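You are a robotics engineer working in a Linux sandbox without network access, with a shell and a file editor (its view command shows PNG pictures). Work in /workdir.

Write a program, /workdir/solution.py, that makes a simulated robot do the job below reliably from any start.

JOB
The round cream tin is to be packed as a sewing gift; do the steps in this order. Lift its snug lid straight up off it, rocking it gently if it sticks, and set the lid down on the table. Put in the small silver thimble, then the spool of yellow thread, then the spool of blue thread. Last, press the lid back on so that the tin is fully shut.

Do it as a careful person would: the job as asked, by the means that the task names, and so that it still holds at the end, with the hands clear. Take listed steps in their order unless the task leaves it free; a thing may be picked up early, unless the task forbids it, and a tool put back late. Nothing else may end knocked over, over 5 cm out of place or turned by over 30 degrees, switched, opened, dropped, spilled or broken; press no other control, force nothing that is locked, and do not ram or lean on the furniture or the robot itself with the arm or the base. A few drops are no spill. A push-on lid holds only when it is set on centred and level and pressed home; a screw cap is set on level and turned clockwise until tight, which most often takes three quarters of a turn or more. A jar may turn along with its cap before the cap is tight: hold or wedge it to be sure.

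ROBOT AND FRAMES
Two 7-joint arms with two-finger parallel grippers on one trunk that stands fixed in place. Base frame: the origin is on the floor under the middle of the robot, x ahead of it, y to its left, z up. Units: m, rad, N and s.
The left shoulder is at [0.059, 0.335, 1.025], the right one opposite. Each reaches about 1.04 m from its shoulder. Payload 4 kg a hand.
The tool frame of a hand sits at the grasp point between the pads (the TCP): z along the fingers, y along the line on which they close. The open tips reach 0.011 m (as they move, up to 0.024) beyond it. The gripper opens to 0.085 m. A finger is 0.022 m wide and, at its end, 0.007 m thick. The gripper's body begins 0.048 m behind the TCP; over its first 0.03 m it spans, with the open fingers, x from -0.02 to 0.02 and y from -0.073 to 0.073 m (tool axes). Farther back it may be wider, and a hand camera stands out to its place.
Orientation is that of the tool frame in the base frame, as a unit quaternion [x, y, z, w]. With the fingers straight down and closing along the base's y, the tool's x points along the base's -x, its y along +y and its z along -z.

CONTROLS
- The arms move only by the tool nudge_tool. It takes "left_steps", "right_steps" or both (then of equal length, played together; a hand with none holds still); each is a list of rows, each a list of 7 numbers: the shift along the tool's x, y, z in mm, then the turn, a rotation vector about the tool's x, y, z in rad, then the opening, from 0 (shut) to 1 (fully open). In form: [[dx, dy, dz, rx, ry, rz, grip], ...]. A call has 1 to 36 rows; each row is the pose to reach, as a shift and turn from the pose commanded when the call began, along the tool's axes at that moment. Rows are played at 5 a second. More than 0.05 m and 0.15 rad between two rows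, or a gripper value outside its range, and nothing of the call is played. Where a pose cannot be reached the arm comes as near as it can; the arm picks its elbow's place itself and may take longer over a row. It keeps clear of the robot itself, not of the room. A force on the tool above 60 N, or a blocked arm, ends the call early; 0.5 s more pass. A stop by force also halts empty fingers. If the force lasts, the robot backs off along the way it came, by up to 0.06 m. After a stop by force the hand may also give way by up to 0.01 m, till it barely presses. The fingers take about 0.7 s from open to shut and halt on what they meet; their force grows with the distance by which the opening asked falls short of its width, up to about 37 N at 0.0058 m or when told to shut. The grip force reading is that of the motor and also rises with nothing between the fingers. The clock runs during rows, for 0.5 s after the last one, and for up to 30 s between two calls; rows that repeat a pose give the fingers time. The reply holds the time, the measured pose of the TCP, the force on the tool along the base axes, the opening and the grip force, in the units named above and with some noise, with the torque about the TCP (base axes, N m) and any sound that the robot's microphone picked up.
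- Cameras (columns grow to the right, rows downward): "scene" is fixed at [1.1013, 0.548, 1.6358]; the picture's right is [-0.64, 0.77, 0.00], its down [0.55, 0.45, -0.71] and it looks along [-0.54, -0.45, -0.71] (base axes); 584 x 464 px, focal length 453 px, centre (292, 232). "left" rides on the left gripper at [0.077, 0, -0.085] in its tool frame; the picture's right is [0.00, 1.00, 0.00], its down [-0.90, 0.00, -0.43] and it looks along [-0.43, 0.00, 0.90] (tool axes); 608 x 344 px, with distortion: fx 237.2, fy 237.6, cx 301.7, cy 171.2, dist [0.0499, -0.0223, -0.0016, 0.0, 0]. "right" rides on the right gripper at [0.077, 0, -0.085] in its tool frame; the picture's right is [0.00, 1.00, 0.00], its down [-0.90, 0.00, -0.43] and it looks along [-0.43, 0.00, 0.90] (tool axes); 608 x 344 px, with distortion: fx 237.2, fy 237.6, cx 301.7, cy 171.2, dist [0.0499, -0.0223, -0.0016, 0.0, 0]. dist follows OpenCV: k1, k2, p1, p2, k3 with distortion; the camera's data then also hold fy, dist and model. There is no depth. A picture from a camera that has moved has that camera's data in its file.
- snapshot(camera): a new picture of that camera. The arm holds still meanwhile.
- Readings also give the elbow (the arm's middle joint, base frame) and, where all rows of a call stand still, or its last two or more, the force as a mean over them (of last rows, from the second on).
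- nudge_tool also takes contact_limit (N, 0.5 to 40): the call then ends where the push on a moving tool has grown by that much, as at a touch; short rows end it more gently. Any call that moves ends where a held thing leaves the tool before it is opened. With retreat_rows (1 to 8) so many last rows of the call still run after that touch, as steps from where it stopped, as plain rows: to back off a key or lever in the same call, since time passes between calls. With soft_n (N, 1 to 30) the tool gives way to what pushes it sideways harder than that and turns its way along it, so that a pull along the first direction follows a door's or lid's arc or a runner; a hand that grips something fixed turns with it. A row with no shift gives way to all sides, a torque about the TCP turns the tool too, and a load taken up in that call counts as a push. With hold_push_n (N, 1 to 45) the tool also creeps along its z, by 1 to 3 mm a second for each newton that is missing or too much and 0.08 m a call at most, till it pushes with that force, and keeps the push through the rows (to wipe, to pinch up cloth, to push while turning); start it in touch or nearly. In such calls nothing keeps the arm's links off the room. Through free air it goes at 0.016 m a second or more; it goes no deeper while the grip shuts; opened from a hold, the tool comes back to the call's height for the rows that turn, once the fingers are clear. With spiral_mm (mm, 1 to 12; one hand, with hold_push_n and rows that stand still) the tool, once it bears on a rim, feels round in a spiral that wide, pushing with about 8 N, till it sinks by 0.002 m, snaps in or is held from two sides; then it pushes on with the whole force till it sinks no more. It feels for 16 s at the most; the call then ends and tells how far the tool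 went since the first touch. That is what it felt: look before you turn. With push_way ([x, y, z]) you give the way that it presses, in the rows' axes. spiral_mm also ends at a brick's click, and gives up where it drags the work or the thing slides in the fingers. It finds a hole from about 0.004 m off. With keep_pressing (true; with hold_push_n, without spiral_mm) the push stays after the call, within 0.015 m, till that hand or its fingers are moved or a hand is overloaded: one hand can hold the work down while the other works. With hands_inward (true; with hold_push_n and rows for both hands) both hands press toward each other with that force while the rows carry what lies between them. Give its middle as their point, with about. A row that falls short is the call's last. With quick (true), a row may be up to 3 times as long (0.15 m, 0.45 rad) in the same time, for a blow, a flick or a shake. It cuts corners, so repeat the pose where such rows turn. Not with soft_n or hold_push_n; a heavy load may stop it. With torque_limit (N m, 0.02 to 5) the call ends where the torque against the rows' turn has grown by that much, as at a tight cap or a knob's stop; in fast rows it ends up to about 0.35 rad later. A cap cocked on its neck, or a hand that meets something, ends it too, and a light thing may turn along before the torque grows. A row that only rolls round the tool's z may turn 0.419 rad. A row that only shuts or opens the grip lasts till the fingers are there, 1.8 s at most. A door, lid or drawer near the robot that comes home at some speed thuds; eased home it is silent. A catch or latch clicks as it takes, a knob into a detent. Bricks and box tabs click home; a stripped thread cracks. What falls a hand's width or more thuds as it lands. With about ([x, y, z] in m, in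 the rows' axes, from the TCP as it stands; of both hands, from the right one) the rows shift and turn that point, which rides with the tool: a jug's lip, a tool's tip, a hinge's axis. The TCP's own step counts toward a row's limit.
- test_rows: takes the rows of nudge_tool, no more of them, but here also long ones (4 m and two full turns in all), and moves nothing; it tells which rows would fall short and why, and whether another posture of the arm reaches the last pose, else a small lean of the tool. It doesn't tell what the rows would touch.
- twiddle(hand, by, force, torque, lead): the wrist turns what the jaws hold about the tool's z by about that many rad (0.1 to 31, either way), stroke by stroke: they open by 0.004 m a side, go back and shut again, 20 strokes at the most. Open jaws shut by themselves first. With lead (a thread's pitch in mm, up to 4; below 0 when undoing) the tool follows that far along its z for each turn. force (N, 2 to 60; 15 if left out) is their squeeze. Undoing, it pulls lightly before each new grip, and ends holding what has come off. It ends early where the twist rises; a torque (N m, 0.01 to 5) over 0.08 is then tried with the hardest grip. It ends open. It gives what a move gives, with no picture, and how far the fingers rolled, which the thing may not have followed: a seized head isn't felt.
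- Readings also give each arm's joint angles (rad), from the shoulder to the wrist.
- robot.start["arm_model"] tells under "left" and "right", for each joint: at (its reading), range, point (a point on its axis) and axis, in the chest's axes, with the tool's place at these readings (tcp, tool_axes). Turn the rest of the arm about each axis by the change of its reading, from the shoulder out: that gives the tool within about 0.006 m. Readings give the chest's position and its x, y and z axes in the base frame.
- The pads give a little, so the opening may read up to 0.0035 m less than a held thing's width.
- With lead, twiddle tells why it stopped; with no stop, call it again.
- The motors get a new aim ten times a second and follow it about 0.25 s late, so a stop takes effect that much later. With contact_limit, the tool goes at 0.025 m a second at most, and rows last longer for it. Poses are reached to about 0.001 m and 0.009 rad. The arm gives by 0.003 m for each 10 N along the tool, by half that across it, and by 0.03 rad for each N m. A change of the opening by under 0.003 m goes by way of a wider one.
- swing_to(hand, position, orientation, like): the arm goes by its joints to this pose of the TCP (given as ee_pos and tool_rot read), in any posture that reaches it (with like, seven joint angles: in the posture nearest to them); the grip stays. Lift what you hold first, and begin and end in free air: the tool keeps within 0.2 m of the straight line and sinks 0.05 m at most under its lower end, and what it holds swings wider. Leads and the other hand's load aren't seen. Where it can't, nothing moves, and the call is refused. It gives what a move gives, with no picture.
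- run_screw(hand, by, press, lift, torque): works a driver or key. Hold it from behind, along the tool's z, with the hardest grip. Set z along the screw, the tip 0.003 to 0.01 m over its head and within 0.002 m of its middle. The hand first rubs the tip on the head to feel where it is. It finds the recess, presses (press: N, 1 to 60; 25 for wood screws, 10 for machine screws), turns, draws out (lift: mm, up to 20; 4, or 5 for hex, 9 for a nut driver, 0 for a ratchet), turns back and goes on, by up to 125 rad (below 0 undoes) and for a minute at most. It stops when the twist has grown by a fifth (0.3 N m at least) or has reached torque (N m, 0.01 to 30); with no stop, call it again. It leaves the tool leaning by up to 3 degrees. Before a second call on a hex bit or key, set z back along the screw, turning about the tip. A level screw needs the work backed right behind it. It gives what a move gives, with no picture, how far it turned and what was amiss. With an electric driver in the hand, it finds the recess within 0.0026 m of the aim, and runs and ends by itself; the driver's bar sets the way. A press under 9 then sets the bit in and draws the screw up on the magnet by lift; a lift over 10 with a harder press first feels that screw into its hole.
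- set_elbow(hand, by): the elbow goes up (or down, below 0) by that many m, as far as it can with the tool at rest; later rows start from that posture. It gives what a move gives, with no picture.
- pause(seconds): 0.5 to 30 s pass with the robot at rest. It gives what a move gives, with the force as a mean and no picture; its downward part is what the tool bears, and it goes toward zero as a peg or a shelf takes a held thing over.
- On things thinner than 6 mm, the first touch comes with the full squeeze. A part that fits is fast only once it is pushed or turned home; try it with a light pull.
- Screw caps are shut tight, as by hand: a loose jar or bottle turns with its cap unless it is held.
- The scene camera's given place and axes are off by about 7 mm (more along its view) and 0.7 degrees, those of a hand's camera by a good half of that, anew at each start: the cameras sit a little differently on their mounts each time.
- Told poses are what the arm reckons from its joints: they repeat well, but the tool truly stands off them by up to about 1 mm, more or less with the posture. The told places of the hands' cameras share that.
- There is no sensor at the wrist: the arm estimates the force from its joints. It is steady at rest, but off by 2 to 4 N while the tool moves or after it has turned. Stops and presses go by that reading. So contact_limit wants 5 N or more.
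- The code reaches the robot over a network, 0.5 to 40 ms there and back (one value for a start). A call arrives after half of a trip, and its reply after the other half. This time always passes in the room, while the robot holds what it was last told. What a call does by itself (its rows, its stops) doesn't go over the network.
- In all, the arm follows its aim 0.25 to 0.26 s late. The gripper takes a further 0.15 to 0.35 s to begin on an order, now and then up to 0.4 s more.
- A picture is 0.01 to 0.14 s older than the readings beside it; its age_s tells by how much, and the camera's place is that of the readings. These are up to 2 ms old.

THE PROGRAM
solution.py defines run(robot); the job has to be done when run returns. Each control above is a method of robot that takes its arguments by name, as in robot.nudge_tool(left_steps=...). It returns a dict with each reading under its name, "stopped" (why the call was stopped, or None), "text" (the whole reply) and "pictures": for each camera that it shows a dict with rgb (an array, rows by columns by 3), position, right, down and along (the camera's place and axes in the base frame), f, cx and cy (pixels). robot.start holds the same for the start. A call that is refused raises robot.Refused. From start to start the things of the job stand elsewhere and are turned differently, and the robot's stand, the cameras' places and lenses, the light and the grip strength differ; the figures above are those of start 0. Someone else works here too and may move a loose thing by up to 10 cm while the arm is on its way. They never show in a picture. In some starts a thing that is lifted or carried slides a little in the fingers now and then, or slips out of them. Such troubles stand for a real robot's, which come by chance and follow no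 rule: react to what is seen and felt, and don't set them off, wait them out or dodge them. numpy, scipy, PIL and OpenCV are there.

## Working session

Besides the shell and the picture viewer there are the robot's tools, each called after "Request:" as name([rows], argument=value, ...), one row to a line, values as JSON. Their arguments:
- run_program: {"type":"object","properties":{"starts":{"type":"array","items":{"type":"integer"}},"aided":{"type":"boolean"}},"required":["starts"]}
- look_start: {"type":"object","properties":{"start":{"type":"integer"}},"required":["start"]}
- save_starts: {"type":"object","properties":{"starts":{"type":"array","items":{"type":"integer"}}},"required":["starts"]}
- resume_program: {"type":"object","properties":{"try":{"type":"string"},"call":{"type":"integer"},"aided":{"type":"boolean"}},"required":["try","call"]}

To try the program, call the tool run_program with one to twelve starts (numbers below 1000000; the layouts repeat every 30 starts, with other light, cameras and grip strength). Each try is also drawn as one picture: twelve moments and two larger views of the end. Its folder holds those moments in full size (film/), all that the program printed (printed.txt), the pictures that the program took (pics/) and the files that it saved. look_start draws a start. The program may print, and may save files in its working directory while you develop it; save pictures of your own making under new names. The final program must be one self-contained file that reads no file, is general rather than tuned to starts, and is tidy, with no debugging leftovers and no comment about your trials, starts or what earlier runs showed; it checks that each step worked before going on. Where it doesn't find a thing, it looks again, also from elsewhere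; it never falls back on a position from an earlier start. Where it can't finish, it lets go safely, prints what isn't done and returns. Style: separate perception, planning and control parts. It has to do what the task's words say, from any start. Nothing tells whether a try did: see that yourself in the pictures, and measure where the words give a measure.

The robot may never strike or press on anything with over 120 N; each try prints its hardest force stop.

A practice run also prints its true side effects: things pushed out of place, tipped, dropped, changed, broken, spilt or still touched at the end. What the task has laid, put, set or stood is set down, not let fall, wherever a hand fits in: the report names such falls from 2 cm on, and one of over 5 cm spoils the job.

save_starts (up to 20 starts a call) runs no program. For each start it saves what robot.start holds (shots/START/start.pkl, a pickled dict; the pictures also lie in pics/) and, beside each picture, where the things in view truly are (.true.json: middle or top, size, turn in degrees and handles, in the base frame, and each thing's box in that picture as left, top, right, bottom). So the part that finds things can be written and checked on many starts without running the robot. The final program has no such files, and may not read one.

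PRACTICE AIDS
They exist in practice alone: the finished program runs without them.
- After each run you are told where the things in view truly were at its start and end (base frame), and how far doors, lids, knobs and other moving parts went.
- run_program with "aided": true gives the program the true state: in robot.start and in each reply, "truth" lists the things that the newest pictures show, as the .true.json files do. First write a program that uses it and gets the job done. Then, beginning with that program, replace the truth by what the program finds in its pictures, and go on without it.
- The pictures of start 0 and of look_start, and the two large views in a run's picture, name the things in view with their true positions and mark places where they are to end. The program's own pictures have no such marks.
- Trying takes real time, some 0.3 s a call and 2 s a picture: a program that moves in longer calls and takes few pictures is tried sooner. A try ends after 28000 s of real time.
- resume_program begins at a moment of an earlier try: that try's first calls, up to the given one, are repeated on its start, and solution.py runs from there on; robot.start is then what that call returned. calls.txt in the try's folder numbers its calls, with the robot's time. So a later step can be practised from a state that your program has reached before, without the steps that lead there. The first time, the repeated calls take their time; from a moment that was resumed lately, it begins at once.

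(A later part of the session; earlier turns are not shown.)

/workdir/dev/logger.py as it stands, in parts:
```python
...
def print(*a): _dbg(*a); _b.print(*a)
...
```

View /workdir/runs/024_start210/film.png

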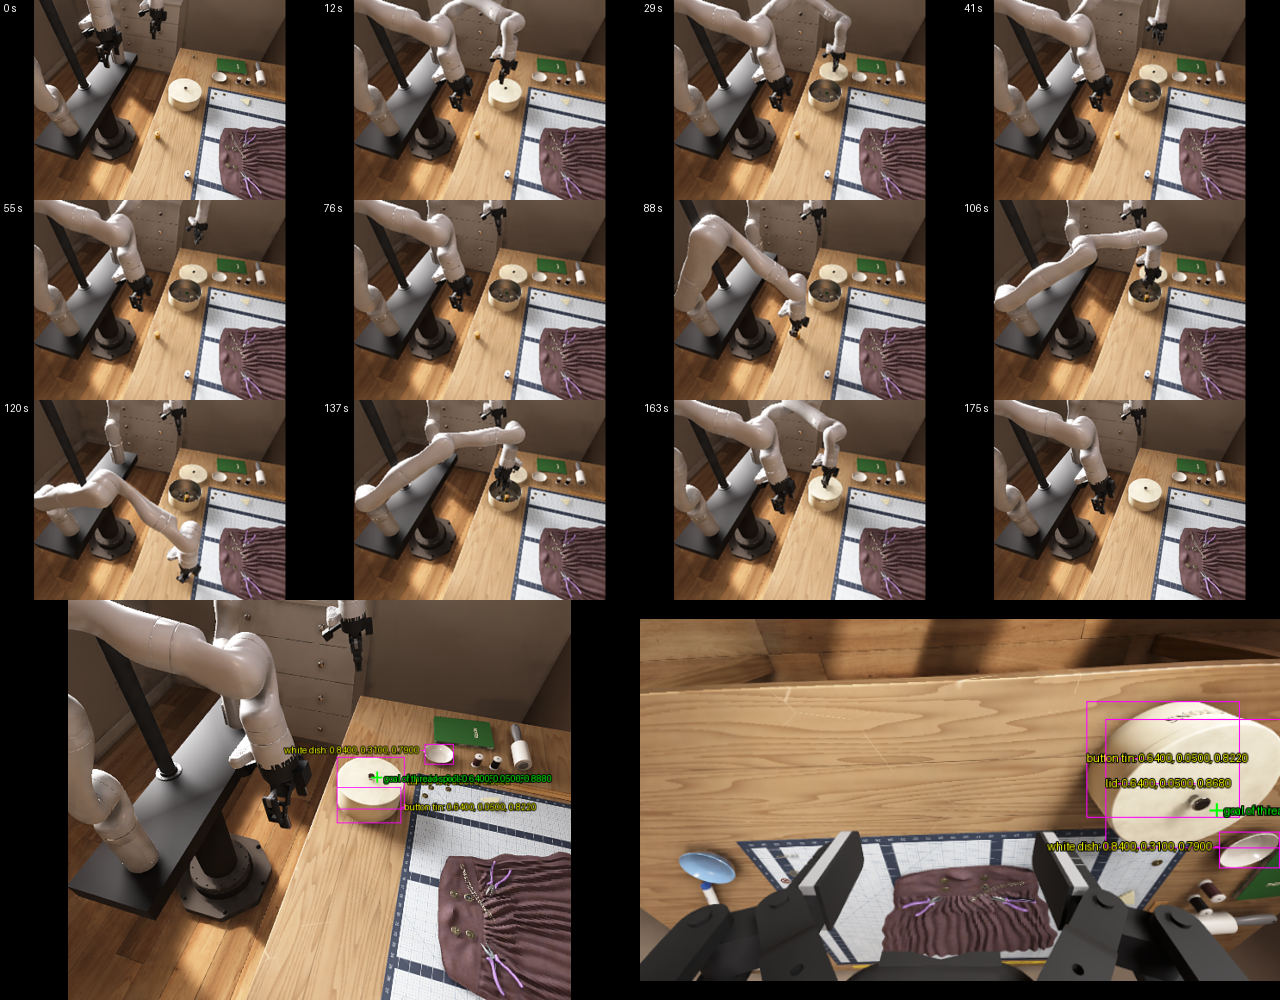

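```bash
cd /workdir; ls runs/024_start210 runs/024_start210/pics runs/024_start210/film; cat runs/024_start210/printed.txt; head -c 1500 runs/024_start210/calls.txt
```

```text
runs/024_start210:
calls.txt
film
film.png
pics
printed.txt
solution.py

runs/024_start210/film:
00_0s.png
01_12s.png
02_29s.png
03_41s.png
04_55s.png
05_76s.png
06_88s.png
07_106s.png
08_120s.png
09_137s.png
10_163s.png
11_175s.png

runs/024_start210/pics:
000_left.json
000_left.png
000_right.json
000_right.png
000_scene.json
000_scene.png
004_left.json
004_left.png
005_right.json
005_right.png
008_left.json
008_left.png
010_left.json
010_left.png
011_right.json
011_right.png
013_left.json
013_left.png
018_right.json
018_right.png
030_left.json
030_left.png
032_left.json
032_left.png
035_left.json
035_left.png
039_left.json
039_left.png
045_left.json
045_left.png
053_left.json
053_left.png
057_right.json
057_right.png
060_right.json
060_right.png
064_right.json
064_right.png
070_right.json
070_right.png
078_right.json
078_right.png
081_right.json
081_right.png
084_right.json
084_right.png
091_right.json
091_right.png
098_right.json
098_right.png
102_left.json
102_left.png
103_right.json
103_right.png
105_left.json
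105_left.png
107_left.json
107_left.png
113_right.json
113_right.png
114_left.json
114_left.png
117_left.json
117_left.png
125_left.json
125_left.png
The tin is packed and shut.
1 2.8 s nudge_tool
2 5.1 s nudge_tool
3 5.1 s snapshot
4 5.2 s snapshot
5 11.5 s nudge_tool
6 11.5 s snapshot
7 13.2 s nudge_tool
8 13.2 s snapshot
9 13.3 s snapshot
10 14.8 s nudge_tool
11 14.8 s snapshot
12 16.3 s nudge_tool
13 17.6 s nudge_tool
14 19.3 s nudge_tool
15 19.3 s snapshot
16 21.5 s nudge_tool
17 23.0 s nudge_tool
18 25.9 s nudge_tool
19 28.6 s nudge_tool
20 31.1 s nudge_tool
21 32.2 s nudge_tool
22 34.1 s nudge_tool
23 35.5 s nudge_tool
24 35.5 s snapshot
25 37.8 s nudge_tool
26 37.8 s snapshot
27 41.3 s nudge_tool
28 41.3 s snapshot
29 45.0 s nudge_tool
30 49.3 s nudge_tool
31 49.3 s snapshot
32 51.2 s nudge_tool
33 52.5 s nudge_tool
34 54.7 s nudge_tool
35 58.8 s nudge_tool
36 58.8 s snapshot
37 61.7 s nudge_tool
38 64.2 s nudge_tool
39 65.8 s nudge_tool
40 68.9 s nudge_tool
41 73.5 s nudge_tool
42 73.5 s snapshot
43 76.4 s nudge_tool
44 79.2 s nudge_tool
45 79.2 s snapshot
46 82.0 s nudge_tool
47 82.0 s snapshot
48 84.1 s nudge_tool
49 87.6 s nudge_tool
50 87.6 s snapshot
51 90.1 s nudge_tool
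52 91.4 s nudge_tool
53 93.3 s nudge_tool
54 96.6 s nudge_tool
55 96.6 s snapshot
56 99.4 s nudge_tool
57 102.0 s nudge_tool
58 103.1 s nudge_tool
59 106.2 s nudge_tool
60 108.8 s nudge_tool
61 108.8 s snapshot
62 112.5 s nudge_tool
63 112.5 s snapshot
64 114.0 s nudge_tool
65 117.5 s nudge_tool
66 117.5 s snapshot
67 119.9 s nudge_tool
68 121.2 s nudge_tool
69 123.2 s nudge_tool
70 127.3 s nudge_tool
71 127.3 s snapshot
72 130.0 s nudge_tool
73 132.6 s nudge_tool
74 13
```

Request:
run_program(starts=[211,212,213,214,215,216,217,218,219,220,221,222])

```text
start 211: the program ran to its end; ended at 183 s after 101 calls; force stops 0; side effects: none; picture: runs/025_start211/film.png
truly, at the start (base frame, m): button tin middle [0.64, 0.05, 0.822], turned -90.0 degrees; thimble middle [0.691, 0.253, 0.791], turned -64.0 degrees; thread spool middle [0.547, -0.31, 0.801], turned 80.0 degrees; thread spool middle [0.614, -0.261, 0.801], turned 91.0 degrees; lid middle [0.64, 0.05, 0.868], turned -90.0 degrees
truly, at the end (base frame, m): button tin middle [0.64, 0.049, 0.822], turned -90.0 degrees; lid middle [0.64, 0.049, 0.868], turned -91.0 degrees; white dish middle [0.84, 0.31, 0.79], turned -90.0 degrees
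truly, parts that move: chain-nose pliers grip turns from 17 (shut) to 0 (open) degrees: 17 at the start, 17 to 17 on the way, 17 at the end
The tin is packed and shut.

start 212: the program ran to its end; ended at 207 s after 114 calls; force stops 0; side effects: none; picture: runs/025_start212/film.png
truly, at the start (base frame, m): button tin middle [0.64, 0.0, 0.822], turned -90.0 degrees; thimble middle [0.727, 0.284, 0.791], turned 125.0 degrees; thread spool middle [0.732, -0.335, 0.801], turned 151.0 degrees; thread spool middle [0.616, -0.318, 0.801], turned 68.0 degrees; lid middle [0.64, 0.0, 0.868], turned -90.0 degrees
truly, at the end (base frame, m): button tin middle [0.64, 0.0, 0.822], turned -90.0 degrees; lid middle [0.64, 0.0, 0.868], turned -90.0 degrees; white dish middle [0.84, 0.26, 0.79], turned -90.0 degrees
truly, parts that move: chain-nose pliers grip turns from 21 (shut) to 0 (open) degrees: 20.8 at the start, 20.8 to 20.8 on the way, 20.8 at the end; chain-nose pliers grip turns from 17 (shut) to 0 (open) degrees: 17 at the start, 17 to 17 on the way, 17 at the end; chain-nose pliers grip turns from 21 (shut) to 0 (open) degrees: 20.8 at the start, 20.8 to 20.8 on the way, 20.8 at the end
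Setback in 'press the lid on': stopped in row 2 (left hand): the held thing left the tool; the commanded pose is now the measured one.
The tin is packed and shut.

start 213: the program ran to its end; ended at 232 s after 136 calls; force stops 0; side effects: none; picture: runs/025_start213/film.png
truly, at the start (base frame, m): button tin middle [0.64, -0.05, 0.822], turned -90.0 degrees; thimble middle [0.613, 0.309, 0.791], turned 124.0 degrees; thread spool middle [0.661, -0.187, 0.801], turned 65.0 degrees; thread spool middle [0.542, -0.232, 0.801], turned 114.0 degrees; lid middle [0.64, -0.05, 0.868], turned -90.0 degrees
truly, at the end (base frame, m): button tin middle [0.64, -0.05, 0.822], turned -90.0 degrees; thimble middle [0.621, -0.049, 0.795], turned 92.0 degrees; thread spool middle [0.658, -0.059, 0.805], turned -161.0 degrees; thread spool middle [0.623, -0.086, 0.805], turned 6.0 degrees; lid middle [0.64, -0.05, 0.868], turned -93.0 degrees; white dish middle [0.84, 0.21, 0.79], turned -90.0 degrees; button middle [0.685, -0.02, 0.786], turned -57.0 degrees
truly, parts that move: chain-nose pliers grip turns from 21 (shut) to 0 (open) degrees: 20.8 at the start, 20.8 to 20.8 on the way, 20.8 at the end; chain-nose pliers grip turns from 17 (shut) to 0 (open) degrees: 17 at the start, 17 to 17 on the way, 17 at the end; chain-nose pliers grip turns from 21 (shut) to 0 (open) degrees: 20.8 at the start, 20.8 to 20.8 on the way, 20.8 at the end; chain-nose pliers grip turns from 17 (shut) to 0 (open) degrees: 17 at the start, 17 to 17 on the way, 17 at the end
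Setback in 'press the lid on': the lid hangs askew.
The tin is packed and shut.

start 214: the program ran to its end; ended at 185 s after 100 calls; force stops 0; side effects: none; picture: runs/025_start214/film.png
truly, at the start (base frame, m): button tin middle [0.64, 0.0, 0.822], turned -90.0 degrees; thimble middle [0.744, 0.141, 0.791], turned 35.0 degrees; thread spool middle [0.637, -0.419, 0.801], turned -34.0 degrees; thread spool middle [0.63, -0.207, 0.801], turned -83.0 degrees; lid middle [0.64, 0.0, 0.868], turned -90.0 degrees
truly, at the end (base frame, m): button tin middle [0.64, 0.0, 0.822], turned -90.0 degrees; lid middle [0.64, 0.0, 0.869], turned -90.0 degrees; white dish middle [0.84, 0.26, 0.79], turned -90.0 degrees
truly, parts that move: chain-nose pliers grip turns from 21 (shut) to 0 (open) degrees: 20.8 at the start, 20.8 to 20.8 on the way, 20.8 at the end
The tin is packed and shut.

start 215: the program ran to its end; ended at 178 s after 101 calls; force stops 0; side effects: none; picture: runs/025_start215/film.png
truly, at the start (base frame, m): button tin middle [0.64, 0.05, 0.822], turned -90.0 degrees; thimble middle [0.677, 0.253, 0.791], turned -178.0 degrees; thread spool middle [0.594, -0.347, 0.801], turned 176.0 degrees; thread spool middle [0.698, -0.41, 0.801], turned -178.0 degrees; lid middle [0.64, 0.05, 0.868], turned -90.0 degrees
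truly, at the end (base frame, m): button tin middle [0.64, 0.05, 0.822], turned -90.0 degrees; lid middle [0.64, 0.05, 0.869], turned -90.0 degrees; white dish middle [0.84, 0.31, 0.79], turned -90.0 degrees
truly, parts that move: chain-nose pliers grip turns from 21 (shut) to 0 (open) degrees: 20.8 at the start, 20.8 to 20.8 on the way, 20.8 at the end
The tin is packed and shut.

start 216: the program ran to its end; ended at 174 s after 99 calls; force stops 0; side effects: none; picture: runs/025_start216/film.png
truly, at the start (base frame, m): button tin middle [0.64, 0.0, 0.822], turned -90.0 degrees; thimble middle [0.542, 0.197, 0.791], turned 117.0 degrees; thread spool middle [0.528, -0.29, 0.801], turned -51.0 degrees; thread spool middle [0.613, -0.313, 0.801], turned 61.0 degrees; lid middle [0.64, 0.0, 0.868], turned -90.0 degrees
truly, at the end (base frame, m): button tin middle [0.64, 0.0, 0.822], turned -90.0 degrees; lid middle [0.64, 0.0, 0.868], turned -91.0 degrees; white dish middle [0.84, 0.26, 0.79], turned -90.0 degrees
The tin is packed and shut.

start 217: the program ran to its end; ended at 174 s after 99 calls; force stops 0; side effects: none; picture: runs/025_start217/film.png
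truly, at the start (base frame, m): button tin middle [0.64, 0.05, 0.822], turned -90.0 degrees; thimble middle [0.516, 0.407, 0.791], turned 3.0 degrees; thread spool middle [0.519, -0.088, 0.801], turned 92.0 degrees; thread spool middle [0.543, -0.282, 0.801], turned -121.0 degrees; lid middle [0.64, 0.05, 0.868], turned -90.0 degrees
truly, at the end (base frame, m): button tin middle [0.64, 0.05, 0.822], turned -90.0 degrees; lid middle [0.64, 0.05, 0.868], turned -89.0 degrees; white dish middle [0.84, 0.31, 0.79], turned -90.0 degrees
The tin is packed and shut.

start 218: the program ran to its end; ended at 174 s after 99 calls; force stops 0; side effects: none; picture: runs/025_start218/film.png
truly, at the start (base frame, m): button tin middle [0.64, 0.0, 0.822], turned -90.0 degrees; thimble middle [0.658, 0.383, 0.791], turned -156.0 degrees; thread spool middle [0.636, -0.262, 0.801], turned 42.0 degrees; thread spool middle [0.519, -0.157, 0.801], turned -80.0 degrees; lid middle [0.64, 0.0, 0.868], turned -90.0 degrees
truly, at the end (base frame, m): button tin middle [0.64, 0.0, 0.822], turned -90.0 degrees; thimble middle [0.622, 0.01, 0.795], turned -71.0 degrees; thread spool middle [0.622, -0.028, 0.805], turned -57.0 degrees; thread spool middle [0.658, 0.009, 0.805], turned -56.0 degrees; lid middle [0.64, 0.0, 0.868], turned -89.0 degrees; white dish middle [0.84, 0.26, 0.79], turned -90.0 degrees; button middle [0.685, 0.03, 0.786], turned -57.0 degrees
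truly, parts that move: chain-nose pliers grip turns from 21 (shut) to 0 (open) degrees: 20.8 at the start, 20.8 to 20.8 on the way, 20.8 at the end
The tin is packed and shut.

start 219: the program ran to its end; ended at 200 s after 115 calls; force stops 0; side effects: none; picture: runs/025_start219/film.png
truly, at the start (base frame, m): button tin middle [0.64, 0.05, 0.822], turned -90.0 degrees; thimble middle [0.625, 0.293, 0.791], turned 108.0 degrees; thread spool middle [0.611, -0.363, 0.801], turned 73.0 degrees; thread spool middle [0.523, -0.101, 0.801], turned 152.0 degrees; lid middle [0.64, 0.05, 0.868], turned -90.0 degrees
truly, at the end (base frame, m): button tin middle [0.64, 0.05, 0.822], turned -90.0 degrees; lid middle [0.64, 0.05, 0.868], turned -90.0 degrees; white dish middle [0.84, 0.31, 0.79], turned -90.0 degrees
truly, parts that move: chain-nose pliers grip turns from 21 (shut) to 0 (open) degrees: 20.8 at the start, 20.8 to 20.8 on the way, 20.8 at the end; chain-nose pliers grip turns from 17 (shut) to 0 (open) degrees: 17 at the start, 17 to 17 on the way, 17 at the end
Setback in 'put in the yellow spool': it slipped from the fingers.
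The tin is packed and shut.

start 220: the program ran to its end; ended at 176 s after 99 calls; force stops 0; side effects: none; picture: runs/025_start220/film.png
truly, at the start (base frame, m): button tin middle [0.64, 0.0, 0.822], turned -90.0 degrees; thimble middle [0.518, 0.428, 0.791], turned 93.0 degrees; thread spool middle [0.694, -0.148, 0.801], turned -156.0 degrees; thread spool middle [0.602, -0.293, 0.801], turned 36.0 degrees; lid middle [0.64, 0.0, 0.868], turned -90.0 degrees
truly, at the end (base frame, m): button tin middle [0.64, 0.0, 0.822], turned -90.0 degrees; lid middle [0.64, 0.0, 0.868], turned -90.0 degrees; white dish middle [0.84, 0.26, 0.79], turned -90.0 degrees
The tin is packed and shut.

start 221: the program ran to its end; ended at 174 s after 101 calls; force stops 0; side effects: none; picture: runs/025_start221/film.png
truly, at the start (base frame, m): button tin middle [0.64, 0.05, 0.822], turned -90.0 degrees; thimble middle [0.532, 0.459, 0.791], turned -128.0 degrees; thread spool middle [0.54, -0.283, 0.801], turned -130.0 degrees; thread spool middle [0.709, -0.173, 0.801], turned -87.0 degrees; lid middle [0.64, 0.05, 0.868], turned -90.0 degrees
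truly, at the end (base frame, m): button tin middle [0.64, 0.05, 0.822], turned -90.0 degrees; lid middle [0.64, 0.05, 0.868], turned -90.0 degrees; white dish middle [0.84, 0.31, 0.79], turned -90.0 degrees
truly, parts that move: chain-nose pliers grip turns from 17 (shut) to 0 (open) degrees: 17 at the start, 17 to 17 on the way, 17 at the end
The tin is packed and shut.

start 222: the program ran to its end; ended at 181 s after 99 calls; force stops 0; side effects: none; picture: runs/025_start222/film.png
truly, at the start (base frame, m): button tin middle [0.64, 0.0, 0.822], turned -90.0 degrees; thimble middle [0.738, 0.297, 0.791], turned 130.0 degrees; thread spool middle [0.515, -0.217, 0.801], turned -145.0 degrees; thread spool middle [0.634, -0.462, 0.801], turned 143.0 degrees; lid middle [0.64, 0.0, 0.868], turned -90.0 degrees
truly, at the end (base frame, m): button tin middle [0.64, 0.0, 0.822], turned -90.0 degrees; lid middle [0.64, 0.0, 0.868], turned -90.0 degrees; white dish middle [0.84, 0.26, 0.79], turned -90.0 degrees
truly, parts that move: chain-nose pliers grip turns from 21 (shut) to 0 (open) degrees: 20.8 at the start, 20.8 to 20.8 on the way, 20.8 at the end
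The tin is packed and shut.
```

View /workdir/runs/025_start214/film.png

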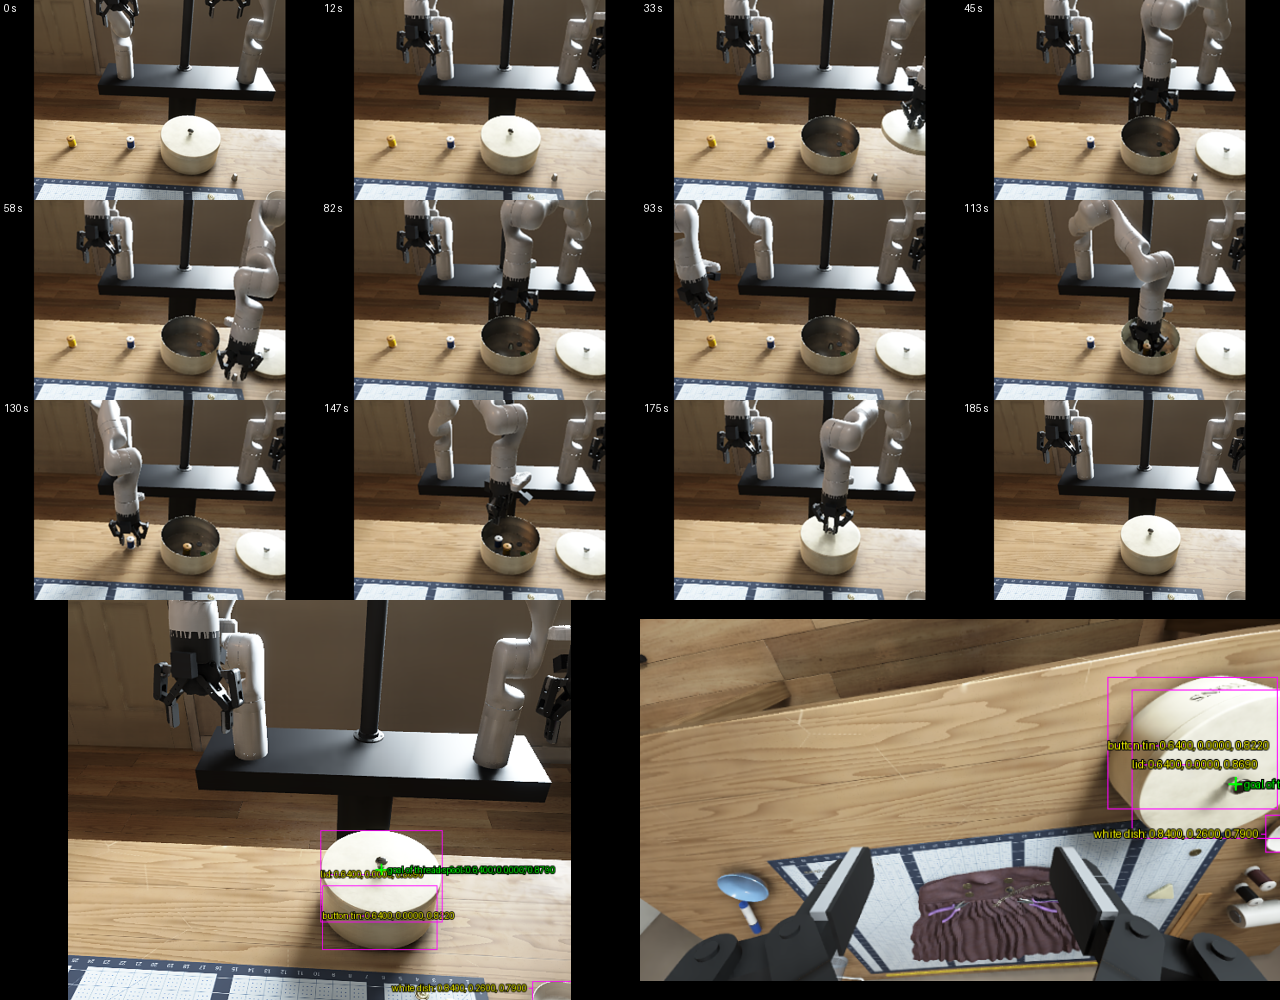

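View /workdir/runs/025_start213/film.png

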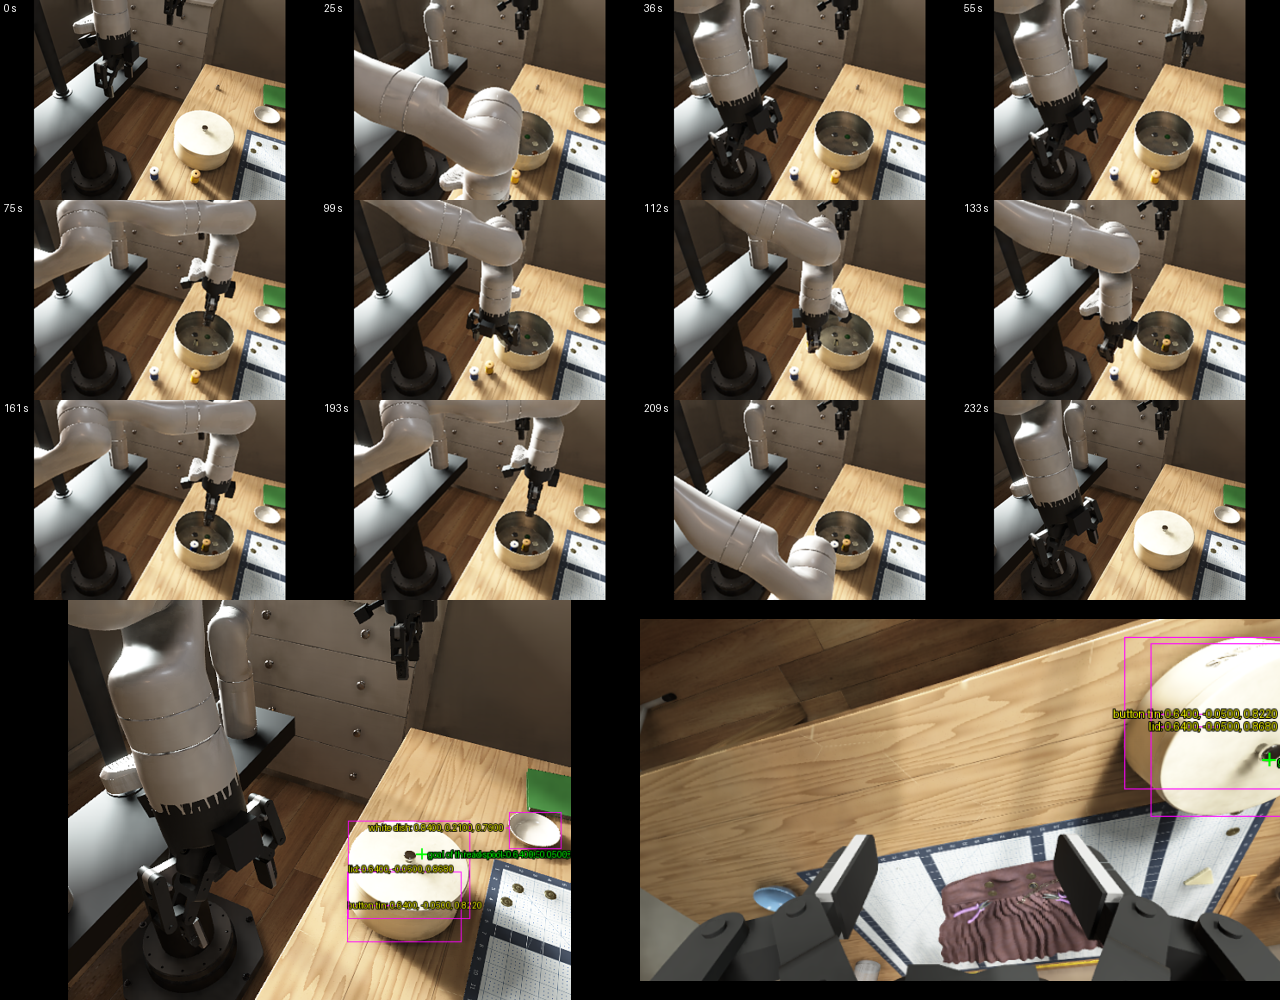

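```bash
cd /workdir; ls dev; for s in 212 213 214 215 219; do echo $s; tail -22 runs/025_start$s/calls.txt | tr '\n' ';'; echo; done; cat runs/025_start214/pics/004_left.json
```

```text
aided_job.py
base.py
build.sh
collect.py
cover.py
ctx.sh
data.py
ed.py
feat.py
feat2.py
logger.py
lying.py
margins.py
mont.py
moved.py
score.py
show_bad.py
t_grasp.py
t_items.py
t_new.py
t_rim.py
t_tilt.py
thclose.py
theval.py
thfeat.py
thfit.py
thpose.py
thsel.py
thset.py
thshow.py
thworst.py
212
93 172.7 s nudge_tool;94 175.6 s nudge_tool;95 179.6 s nudge_tool;96 179.6 s snapshot;97 179.7 s snapshot;98 181.2 s nudge_tool;99 181.2 s snapshot;100 183.0 s nudge_tool;101 184.1 s nudge_tool;102 186.6 s nudge_tool;103 187.5 s nudge_tool;104 189.5 s nudge_tool;105 192.4 s nudge_tool;106 195.1 s nudge_tool;107 195.2 s snapshot;108 197.3 s nudge_tool;109 200.4 s nudge_tool;110 201.7 s nudge_tool;111 203.1 s nudge_tool;112 204.4 s nudge_tool;113 204.4 s snapshot;114 207.2 s nudge_tool;
213
115 203.7 s snapshot;116 203.8 s snapshot;117 206.7 s nudge_tool;118 206.8 s snapshot;119 208.7 s nudge_tool;120 208.7 s snapshot;121 210.3 s nudge_tool;122 211.6 s nudge_tool;123 214.6 s nudge_tool;124 218.1 s nudge_tool;125 218.1 s snapshot;126 218.2 s snapshot;127 219.7 s nudge_tool;128 219.8 s snapshot;129 221.7 s nudge_tool;130 222.8 s nudge_tool;131 225.2 s nudge_tool;132 226.5 s nudge_tool;133 227.9 s nudge_tool;134 229.2 s nudge_tool;135 229.2 s snapshot;136 232.0 s nudge_tool;
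214
79 158.2 s snapshot;80 158.2 s snapshot;81 160.7 s nudge_tool;82 160.7 s snapshot;83 162.7 s nudge_tool;84 162.7 s snapshot;85 164.2 s nudge_tool;86 165.3 s nudge_tool;87 168.3 s nudge_tool;88 171.2 s nudge_tool;89 171.2 s snapshot;90 171.2 s snapshot;91 172.8 s nudge_tool;92 172.8 s snapshot;93 174.7 s nudge_tool;94 175.8 s nudge_tool;95 178.2 s nudge_tool;96 179.6 s nudge_tool;97 180.9 s nudge_tool;98 182.2 s nudge_tool;99 182.2 s snapshot;100 184.9 s nudge_tool;
215
80 151.7 s nudge_tool;81 151.7 s snapshot;82 153.6 s nudge_tool;83 153.7 s snapshot;84 155.2 s nudge_tool;85 156.5 s nudge_tool;86 159.4 s nudge_tool;87 163.2 s nudge_tool;88 163.2 s snapshot;89 163.2 s snapshot;90 164.8 s nudge_tool;91 164.8 s snapshot;92 166.1 s nudge_tool;93 166.2 s snapshot;94 167.9 s nudge_tool;95 169.0 s nudge_tool;96 171.6 s nudge_tool;97 172.9 s nudge_tool;98 174.2 s nudge_tool;99 175.6 s nudge_tool;100 175.6 s snapshot;101 178.3 s nudge_tool;
219
94 173.8 s nudge_tool;95 173.8 s snapshot;96 175.7 s nudge_tool;97 175.7 s snapshot;98 177.3 s nudge_tool;99 178.6 s nudge_tool;100 181.5 s nudge_tool;101 185.4 s nudge_tool;102 185.4 s snapshot;103 185.5 s snapshot;104 187.0 s nudge_tool;105 187.0 s snapshot;106 188.3 s nudge_tool;107 188.3 s snapshot;108 190.1 s nudge_tool;109 191.2 s nudge_tool;110 193.7 s nudge_tool;111 195.0 s nudge_tool;112 196.3 s nudge_tool;113 197.6 s nudge_tool;114 197.6 s snapshot;115 200.4 s nudge_tool;cat: runs/025_start214/pics/004_left.json: No such file or directory
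```

```bash
cd /workdir; ls runs/025_start213/pics/*.png | xargs -n1 basename | tr '\n' ' '; echo; sed -n 88,116p runs/025_start213/calls.txt | tr '\n' ';'; echo; cat dev/mont.py | head -40; python - <<'EOF'
import json,glob
f=sorted(glob.glob('shots/0/pics/*scene.true.json'))
print(f)
for t in json.load(open(f[0])) if isinstance(json.load(open(f[0])),list) else [json.load(open(f[0]))]:
    print(t)
EOF
```

```text
000_left.png 000_right.png 000_scene.png 003_left.png 004_right.png 007_right.png 008_left.png 010_right.png 015_left.png 026_right.png 030_left.png 033_left.png 037_left.png 043_left.png 051_left.png 055_right.png 059_right.png 063_right.png 066_right.png 069_right.png 073_right.png 079_right.png 087_right.png 089_right.png 093_right.png 099_right.png 107_right.png 109_right.png 110_left.png 112_right.png 114_right.png 120_left.png 121_right.png 130_right.png 132_left.png 133_right.png 134_scene.png 136_right.png 138_right.png 140_right.png 141_left.png 143_right.png 146_right.png 151_left.png 152_right.png 155_right.png 162_right.png 
88 162.8 s snapshot;89 165.8 s nudge_tool;90 165.8 s snapshot;91 167.7 s nudge_tool;92 167.8 s snapshot;93 169.3 s nudge_tool;94 170.6 s nudge_tool;95 173.6 s nudge_tool;96 177.1 s nudge_tool;97 177.2 s snapshot;98 177.2 s snapshot;99 182.1 s nudge_tool;100 184.8 s nudge_tool;101 185.9 s nudge_tool;102 187.2 s nudge_tool;103 190.0 s nudge_tool;104 192.9 s nudge_tool;105 192.9 s snapshot;106 196.9 s nudge_tool;107 196.9 s snapshot;108 197.0 s snapshot;109 197.0 s snapshot;110 199.1 s nudge_tool;111 199.2 s snapshot;112 200.7 s nudge_tool;113 200.8 s snapshot;114 203.7 s nudge_tool;115 203.7 s snapshot;116 203.8 s snapshot;
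import sys,cv2,numpy as np,os
def mont(files,out,cols=2,scale=1.0):
    ims=[]
    for f in files:
        im=cv2.imread(f) if isinstance(f,str) else f.copy()
        im=cv2.resize(im,None,fx=scale,fy=scale,interpolation=cv2.INTER_CUBIC if scale>1 else cv2.INTER_AREA)
        if isinstance(f,str): cv2.putText(im,'/'.join(f.split('/')[1:]).replace('pics/','')[:-4],(3,14),0,0.45,(0,255,0),1)
        ims.append(im)
    h=max(i.shape[0] for i in ims);w=max(i.shape[1] for i in ims)
    rows=-(-len(ims)//cols);M=np.zeros((rows*h,cols*w,3),np.uint8)
    for k,i in enumerate(ims): M[k//cols*h:k//cols*h+i.shape[0],k%cols*w:k%cols*w+i.shape[1]]=i
    cv2.imwrite(out,M)
if __name__=='__main__': mont(sys.argv[4:],sys.argv[1],int(sys.argv[2]),float(sys.argv[3]))
['shots/0/pics/000_scene.true.json']
{'time_s': 0.0, 'things': [{'name': 'button tin', 'centre': [0.64, 0.05, 0.822], 'size': [0.196, 0.196, 0.085], 'yaw': -90.0, 'tilt': 0, 'foot_top_z': [0.78, 0.865], 'box': [210, 276, 294, 319]}, {'name': 'thimble', 'centre': [0.632, 0.497, 0.791], 'size': [0.018, 0.018, 0.022], 'yaw': 113.0, 'tilt': 0, 'foot_top_z': [0.78, 0.802], 'box': [421, 390, 431, 403]}, {'name': 'thread spool', 'centre': [0.559, -0.256, 0.801], 'size': [0.028, 0.028, 0.043], 'yaw': 123.0, 'tilt': 0, 'foot_top_z': [0.78, 0.823], 'box': [184, 196, 196, 214]}, {'name': 'thread spool', 'centre': [0.747, -0.409, 0.801], 'size': [0.028, 0.028, 0.043], 'yaw': 54.0, 'tilt': 0, 'foot_top_z': [0.78, 0.823], 'box': [90, 208, 105, 227]}, {'name': 'lid', 'centre': [0.64, 0.05, 0.868], 'size': [0.202, 0.202, 0.034], 'yaw': -90.0, 'tilt': 0, 'foot_top_z': [0.851, 0.885], 'handles': [[0.64, 0.05, 0.88]], 'box': [206, 229, 296, 302]}]}
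```

```bash
cd /workdir; P=runs/025_start213/pics; python dev/mont.py v/a213.png 2 1.0 $P/109_right.png $P/114_right.png $P/121_right.png $P/130_right.png $P/136_right.png $P/138_right.png $P/140_right.png $P/152_right.png
```

```text
(no output)
```

View /workdir/v/a213.png

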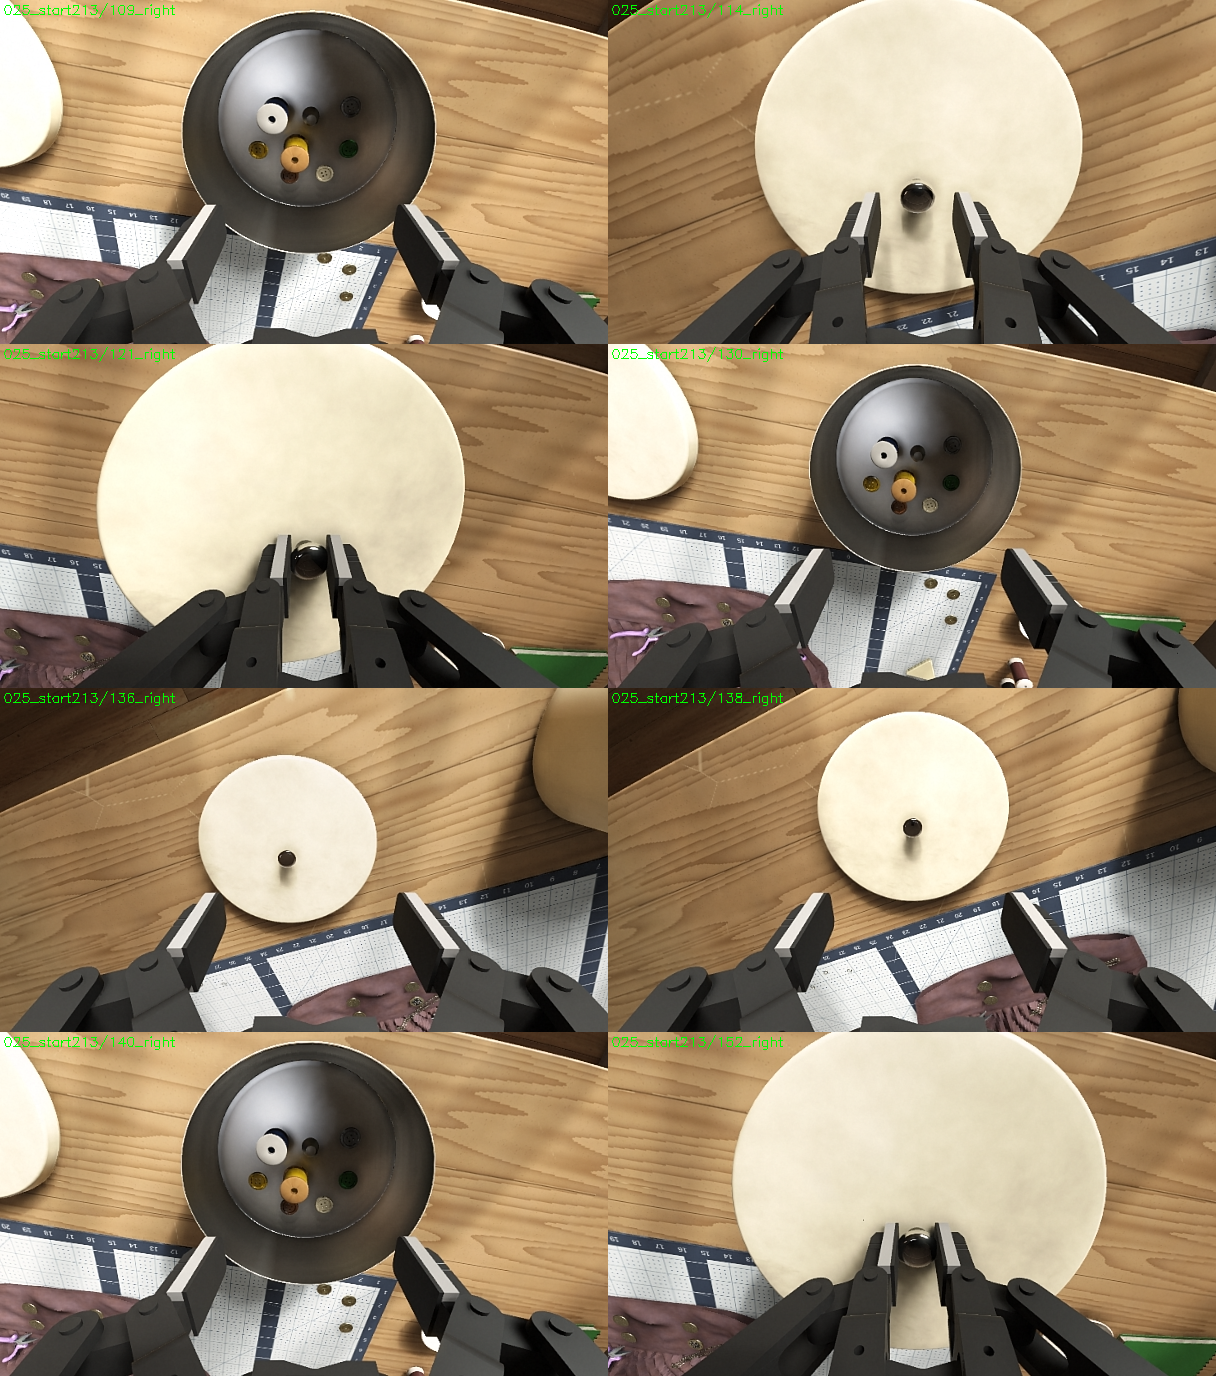

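```bash
cd /workdir; cat dev/score.py; sed -n 1,60p dev/logger.py; for r in 016 017 023; do python dev/score.py $r; done
```

```text
import sys,json,glob,numpy as np,re
# per run: last true places of the job's things (aided runs) and setbacks
for d in sorted(sum([glob.glob('/workdir/runs/%s*'%a) for a in sys.argv[1:]],[])):
    L=json.load(open(d+'/log.json')); tr=open(d+'/trace.txt').read()
    looks=[e for e in L if 'look_into_tin' in e['tag'] and e['truth']]
    s=''
    if looks:
        T=looks[-1]['truth']; tin=[t for t in T if t['name']=='button tin'][0]['centre']
        s=' '.join('%s/%d'%(t['name'][-5:],t['tilt']) for t in T if t['name'] in('thimble','thread spool') and np.hypot(*(np.array(t['centre'])-tin)[:2])<.095)
    print(d.split('/')[-1],s,'|',tr.strip().split('\n')[-1][:40],'| setbacks',tr.count('Setback'))

import json as _json, sys as _sys, time as _time
import builtins as _b
_lines=[]; np.set_printoptions(precision=4,suppress=True,linewidth=200,legacy='1.25')
def _fmt(x):
    if isinstance(x,Kind): return x.name
    if isinstance(x,Circle): return 'c%s s%s sup%.2f'%(np.round(x.centre,4).tolist(),np.round(x.tilt,3).tolist(),x.support)
    if isinstance(x,list) and x and isinstance(x[0],Sighting):
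        out=[]
        for s in sorted(x,key=lambda s:-s.score):
            if all(flat_distance(s.item.foot,o.item.foot)>0.02 for o in out): out.append(s)
        return ' '.join('%s%s=%.2f'%(np.round(s.item.foot[:2],3).tolist(),'' if s.item.heading is None else 'L%.1f'%s.item.heading,s.score) for s in out[:2])
    return str(x)
def _dbg(*a): _lines.append(' '.join(_fmt(x) for x in a))
_INJECT={}

def print(*a): _dbg(*a); _b.print(*a)
class _Logged:
    def __init__(s,robot):
        s._r=robot; s.start=robot.start; s.Refused=robot.Refused; s.log=[]; s.last=robot.start; s.truth=robot.start.get('truth',[]); s.n=0; s.known={}; s.cpu=_time.process_time()
        s.note(robot.start,'start',None)
    def where(s):
        f=_sys._getframe(2); names=[]
        while f and f.f_code.co_name not in('run','_run'):
            if f.f_code.co_name not in ('act','nudge','play','<genexpr>','picture','call','<listcomp>','<dictcomp>','follow','look','note','view','persist','check'): names.append(f.f_code.co_name)
            f=f.f_back
        return '<'.join(names[:3])
    def note(s,r,name,cam):
        s.log.append(dict(n=s.n,call=name,cam=cam,tag=s.where(),truth=r.get('truth'),reading={k:v for k,v in s.last.items() if k.startswith(('left_','right_','time'))}))
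    def inject(s,name,kw):
        w=s.where()
        if name!='nudge_tool' or w not in _INJECT: return None
        if 'rng' not in s.__dict__: s.rng=np.random.default_rng(int(abs(sum(s.start['pictures']['scene']['position']))*1e4)+_INJECT.get('seed',0)); s.count={}
        s.count[w]=s.count.get(w,0)+1
        if s.count[w] not in _INJECT[w]: return None
        key=[k for k in kw if k.endswith('_steps')][0]; rows=[list(r) for r in kw[key]]
        far=np.array([np.linalg.norm(r[:3]) for r in rows]); d=s.rng.uniform(*_INJECT.get('lid' if 'lid' in w else 'item',(0,200)))
        goal=d if 'set_lid_aside' in w else far[-1]-d
        k=int(np.argmin(np.abs(far-goal)))
        rows=rows[:k+1]+[list(rows[k])]*3
        for r in rows[max(k-int(s.rng.integers(0,3)),0):]: r[6]=0.7
        _dbg('INJECT drop at',round(d))
        s._r.nudge_tool(**{key:rows[:36]}); s.n+=1
        r=dict(s._r.nudge_tool(**{key:[[0,0,0,0,0,0,0.0]]})); r['stopped']='the held thing left the tool'
        return r
    def __getattr__(s,name):
        def call(**kw):
            cpu=_time.process_time()-s.cpu
            r=s.inject(name,kw) or getattr(s._r,name)(**kw); s.n+=1
            s.truth=r.get('truth',s.truth)
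            if 'time' in r:
                s.last=r
                ch=''
                for t in r.get('truth',[]):
                    if t['name'] in('lid','button tin','thimble','thread spool','button'):
                        key=(t['name'],tuple(t['centre']),t.get('tilt'))
                        if key not in s.known: s.known[key]=1; ch+=' %s%s/%s'%(t['name'].split()[-1],t['centre'],t.get('tilt'))
                for k in ('left','right'):
                    if k+'_steps' in kw:
                        extra=[x for x in r['text'].split('\n') if not x.startswith(('left_','right_','left joints','right joints','chest','time','stopped'))]
016_start4 imble/0 spool/0 spool/0 | The tin is packed and shut. | setbacks 0
017_start113 imble/0 spool/0 spool/0 | The tin is packed and shut. | setbacks 0
017_start114 imble/0 spool/0 spool/0 | The tin is packed and shut. | setbacks 0
017_start115 imble/0 spool/0 spool/0 | The tin is packed and shut. | setbacks 0
017_start116 imble/0 spool/0 spool/0 | The tin is packed and shut. | setbacks 0
017_start15 imble/0 spool/0 spool/90 | The tin is packed and shut. | setbacks 2
017_start16 imble/0 spool/0 spool/0 | The tin is packed and shut. | setbacks 0
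017_start17 imble/0 spool/0 spool/0 | The tin is packed and shut. | setbacks 0
017_start22 imble/0 spool/0 spool/0 | The tin is packed and shut. | setbacks 0
017_start23 imble/0 spool/0 spool/0 | The tin is packed and shut. | setbacks 0
017_start26 imble/0 spool/0 spool/0 | The tin is packed and shut. | setbacks 0
017_start34 imble/0 spool/0 spool/0 | The tin is packed and shut. | setbacks 0
017_start5 imble/0 spool/0 spool/0 | The tin is packed and shut. | setbacks 0
023_start131 imble/0 spool/0 spool/0 | The tin is packed and shut. | setbacks 0
023_start132 imble/0 spool/0 spool/0 | The tin is packed and shut. | setbacks 0
023_start133 imble/0 spool/0 spool/0 | The tin is packed and shut. | setbacks 0
023_start134 imble/0 spool/0 spool/0 | The tin is packed and shut. | setbacks 0
023_start135 imble/0 spool/0 spool/90 | The tin is packed and shut. | setbacks 1
023_start136 imble/0 spool/0 spool/0 | The tin is packed and shut. | setbacks 0
023_start137 imble/0 spool/0 spool/0 | The tin is packed and shut. | setbacks 1
023_start138 imble/0 spool/0 spool/0 | The tin is packed and shut. | setbacks 0
023_start139 imble/0 spool/0 spool/0 | The tin is packed and shut. | setbacks 0
023_start140 imble/0 spool/0 spool/0 | The tin is packed and shut. | setbacks 0
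023_start141 imble/0 spool/0 spool/0 | The tin is packed and shut. | setbacks 0
023_start142 imble/0 spool/0 spool/0 | The tin is packed and shut. | setbacks 0
```

```bash
cd /workdir; python - <<'EOF'
import json,glob
for d in sorted(glob.glob('runs/0*_start*')):
    try: L=json.load(open(d+'/log.json'))
    except Exception: continue
    E=[e for e in L if e.get('truth')]
    if not E: continue
    l=[t for t in E[-1]['truth'] if t['name']=='lid']
    if l and abs(l[0]['centre'][2]-0.868)<0.01: print(d[5:],l[0]['centre'][2],l[0]['foot_top_z'],l[0]['tilt'],end=' | ')
EOF
echo; tail -12 runs/023_start131/trace.txt | cut -c1-330
```

```text
007_start1 0.867 [0.85, 0.884] 0 | 008_start13 0.868 [0.851, 0.885] 0 | 008_start17 0.868 [0.851, 0.885] 0 | 008_start2 0.869 [0.852, 0.886] 0 | 008_start21 0.869 [0.852, 0.886] 0 | 008_start22 0.868 [0.851, 0.885] 0 | 008_start3 0.868 [0.851, 0.885] 0 | 008_start4 0.868 [0.851, 0.885] 0 | 008_start5 0.869 [0.852, 0.886] 0 | 009_start15 0.868 [0.851, 0.885] 0 | 009_start16 0.868 [0.851, 0.885] 0 | 009_start17 0.868 [0.851, 0.885] 0 | 009_start2 0.868 [0.851, 0.885] 0 | 009_start23 0.868 [0.851, 0.885] 0 | 009_start34 0.868 [0.851, 0.885] 0 | 009_start5 0.868 [0.851, 0.885] 0 | 010_start2 0.868 [0.851, 0.885] 0 | 011_start15 0.868 [0.851, 0.885] 0 | 011_start16 0.868 [0.851, 0.885] 0 | 011_start17 0.868 [0.851, 0.885] 0 | 011_start21 0.868 [0.851, 0.885] 0 | 011_start22 0.868 [0.851, 0.885] 0 | 011_start23 0.868 [0.851, 0.885] 0 | 011_start26 0.868 [0.851, 0.885] 0 | 011_start34 0.868 [0.851, 0.885] 0 | 011_start5 0.868 [0.851, 0.885] 0 | 012_start101 0.877 [0.846, 0.908] 7 | 012_start106 0.877 [0.846, 0.909] 9 | 016_start4 0.868 [0.851, 0.885] 0 | 017_start113 0.868 [0.851, 0.885] 0 | 017_start114 0.868 [0.851, 0.885] 0 | 017_start115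 0.868 [0.851, 0.885] 0 | 017_start116 0.868 [0.851, 0.885] 0 | 017_start15 0.868 [0.851, 0.885] 0 | 017_start16 0.868 [0.851, 0.885] 0 | 017_start17 0.868 [0.851, 0.885] 0 | 017_start22 0.868 [0.851, 0.885] 0 | 017_start23 0.868 [0.851, 0.885] 0 | 017_start26 0.868 [0.851, 0.885] 0 | 017_start34 0.868 [0.851, 0.885] 0 | 017_start5 0.868 [0.851, 0.885] 0 | 018_start100 0.868 [0.851, 0.885] 0 | 018_start101 0.868 [0.851, 0.885] 0 | 018_start106 0.868 [0.851, 0.885] 0 | 018_start111 0.869 [0.852, 0.886] 0 | 018_start112 0.868 [0.851, 0.885] 0 | 021_start103 0.868 [0.851, 0.885] 0 | 021_start104 0.868 [0.851, 0.885] 0 | 022_start130 0.868 [0.851, 0.885] 0 | 023_start131 0.868 [0.851, 0.885] 0 | 023_start132 0.868 [0.851, 0.885] 0 | 023_start133 0.868 [0.851, 0.885] 0 | 023_start134 0.868 [0.851, 0.885] 0 | 023_start135 0.868 [0.851, 0.885] 0 | 023_start136 0.868 [0.851, 0.885] 0 | 023_start137 0.868 [0.851, 0.885] 0 | 023_start138 0.868 [0.851, 0.885] 0 | 023_start139 0.868 [0.851, 0.885] 0 | 023_start140 0.868 [0.851, 0.885] 0 | 023_start141 0.868 [0.851, 0.885] 0 | 023_start142 0.868 [0.851, 0.885] 0 | 
  #99  snap 31 left centre_lid<seat_lid<close_tin
held lid c[0.6414, 0.0484, 0.8885] s[-0.01, -0.003] sup1.00 [-0.4562  0.1777] [ -0.6605   0.4187 -21.4425]
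  #100 182.6  feel<seat_lid<close_tin L [0.6414, 0.0493, 0.8981] F [0.0, 1.2, -0.8] o 0.0206 q7 2.738    lid[0.641, 0.05, 0.872]/0
  #101 183.8  set_fingers<seat_lid<close_tin L [0.6415, 0.0493, 0.8983] F [1.0, 0.5, 0.7] o 0.0357 q7 2.738    lid[0.64, 0.05, 0.869]/0
  #102 186.4  feel<press_lid<close_tin L [0.6416, 0.0489, 0.8926] F [-1.0, -0.2, 2.7] o 0.0357 q7 2.733 stopped in row 10 (left hand): TOUCH ['heard: snap'] 
  #103 187.7  move<press_lid<close_tin L [0.6401, 0.0491, 0.9016] F [0.5, -1.9, -1.7] o 0.0357 q7 2.74   
  #104 189.1  move<rise<press_lid L [0.64, 0.0493, 0.9303] F [1.0, -0.8, -3.3] o 0.0357 q7 2.749   
  #105 190.9  move<look_down_on<look_at_lid L [0.6401, 0.0487, 0.9546] F [-1.9, 0.0, -3.3] o 0.0847 q7 2.758   
  #106  snap 32 left look_down_on<look_at_lid<close_tin
ring lid c[0.6401, 0.0494, 0.8667] s[-0.007, -0.0] sup0.99
  #107 193.8  move<stand_by<withdraw L [0.5163, 0.3585, 1.0633] F [-0.5, -1.2, -2.0] o 0.0847 q7 2.812   
The tin is packed and shut.
```

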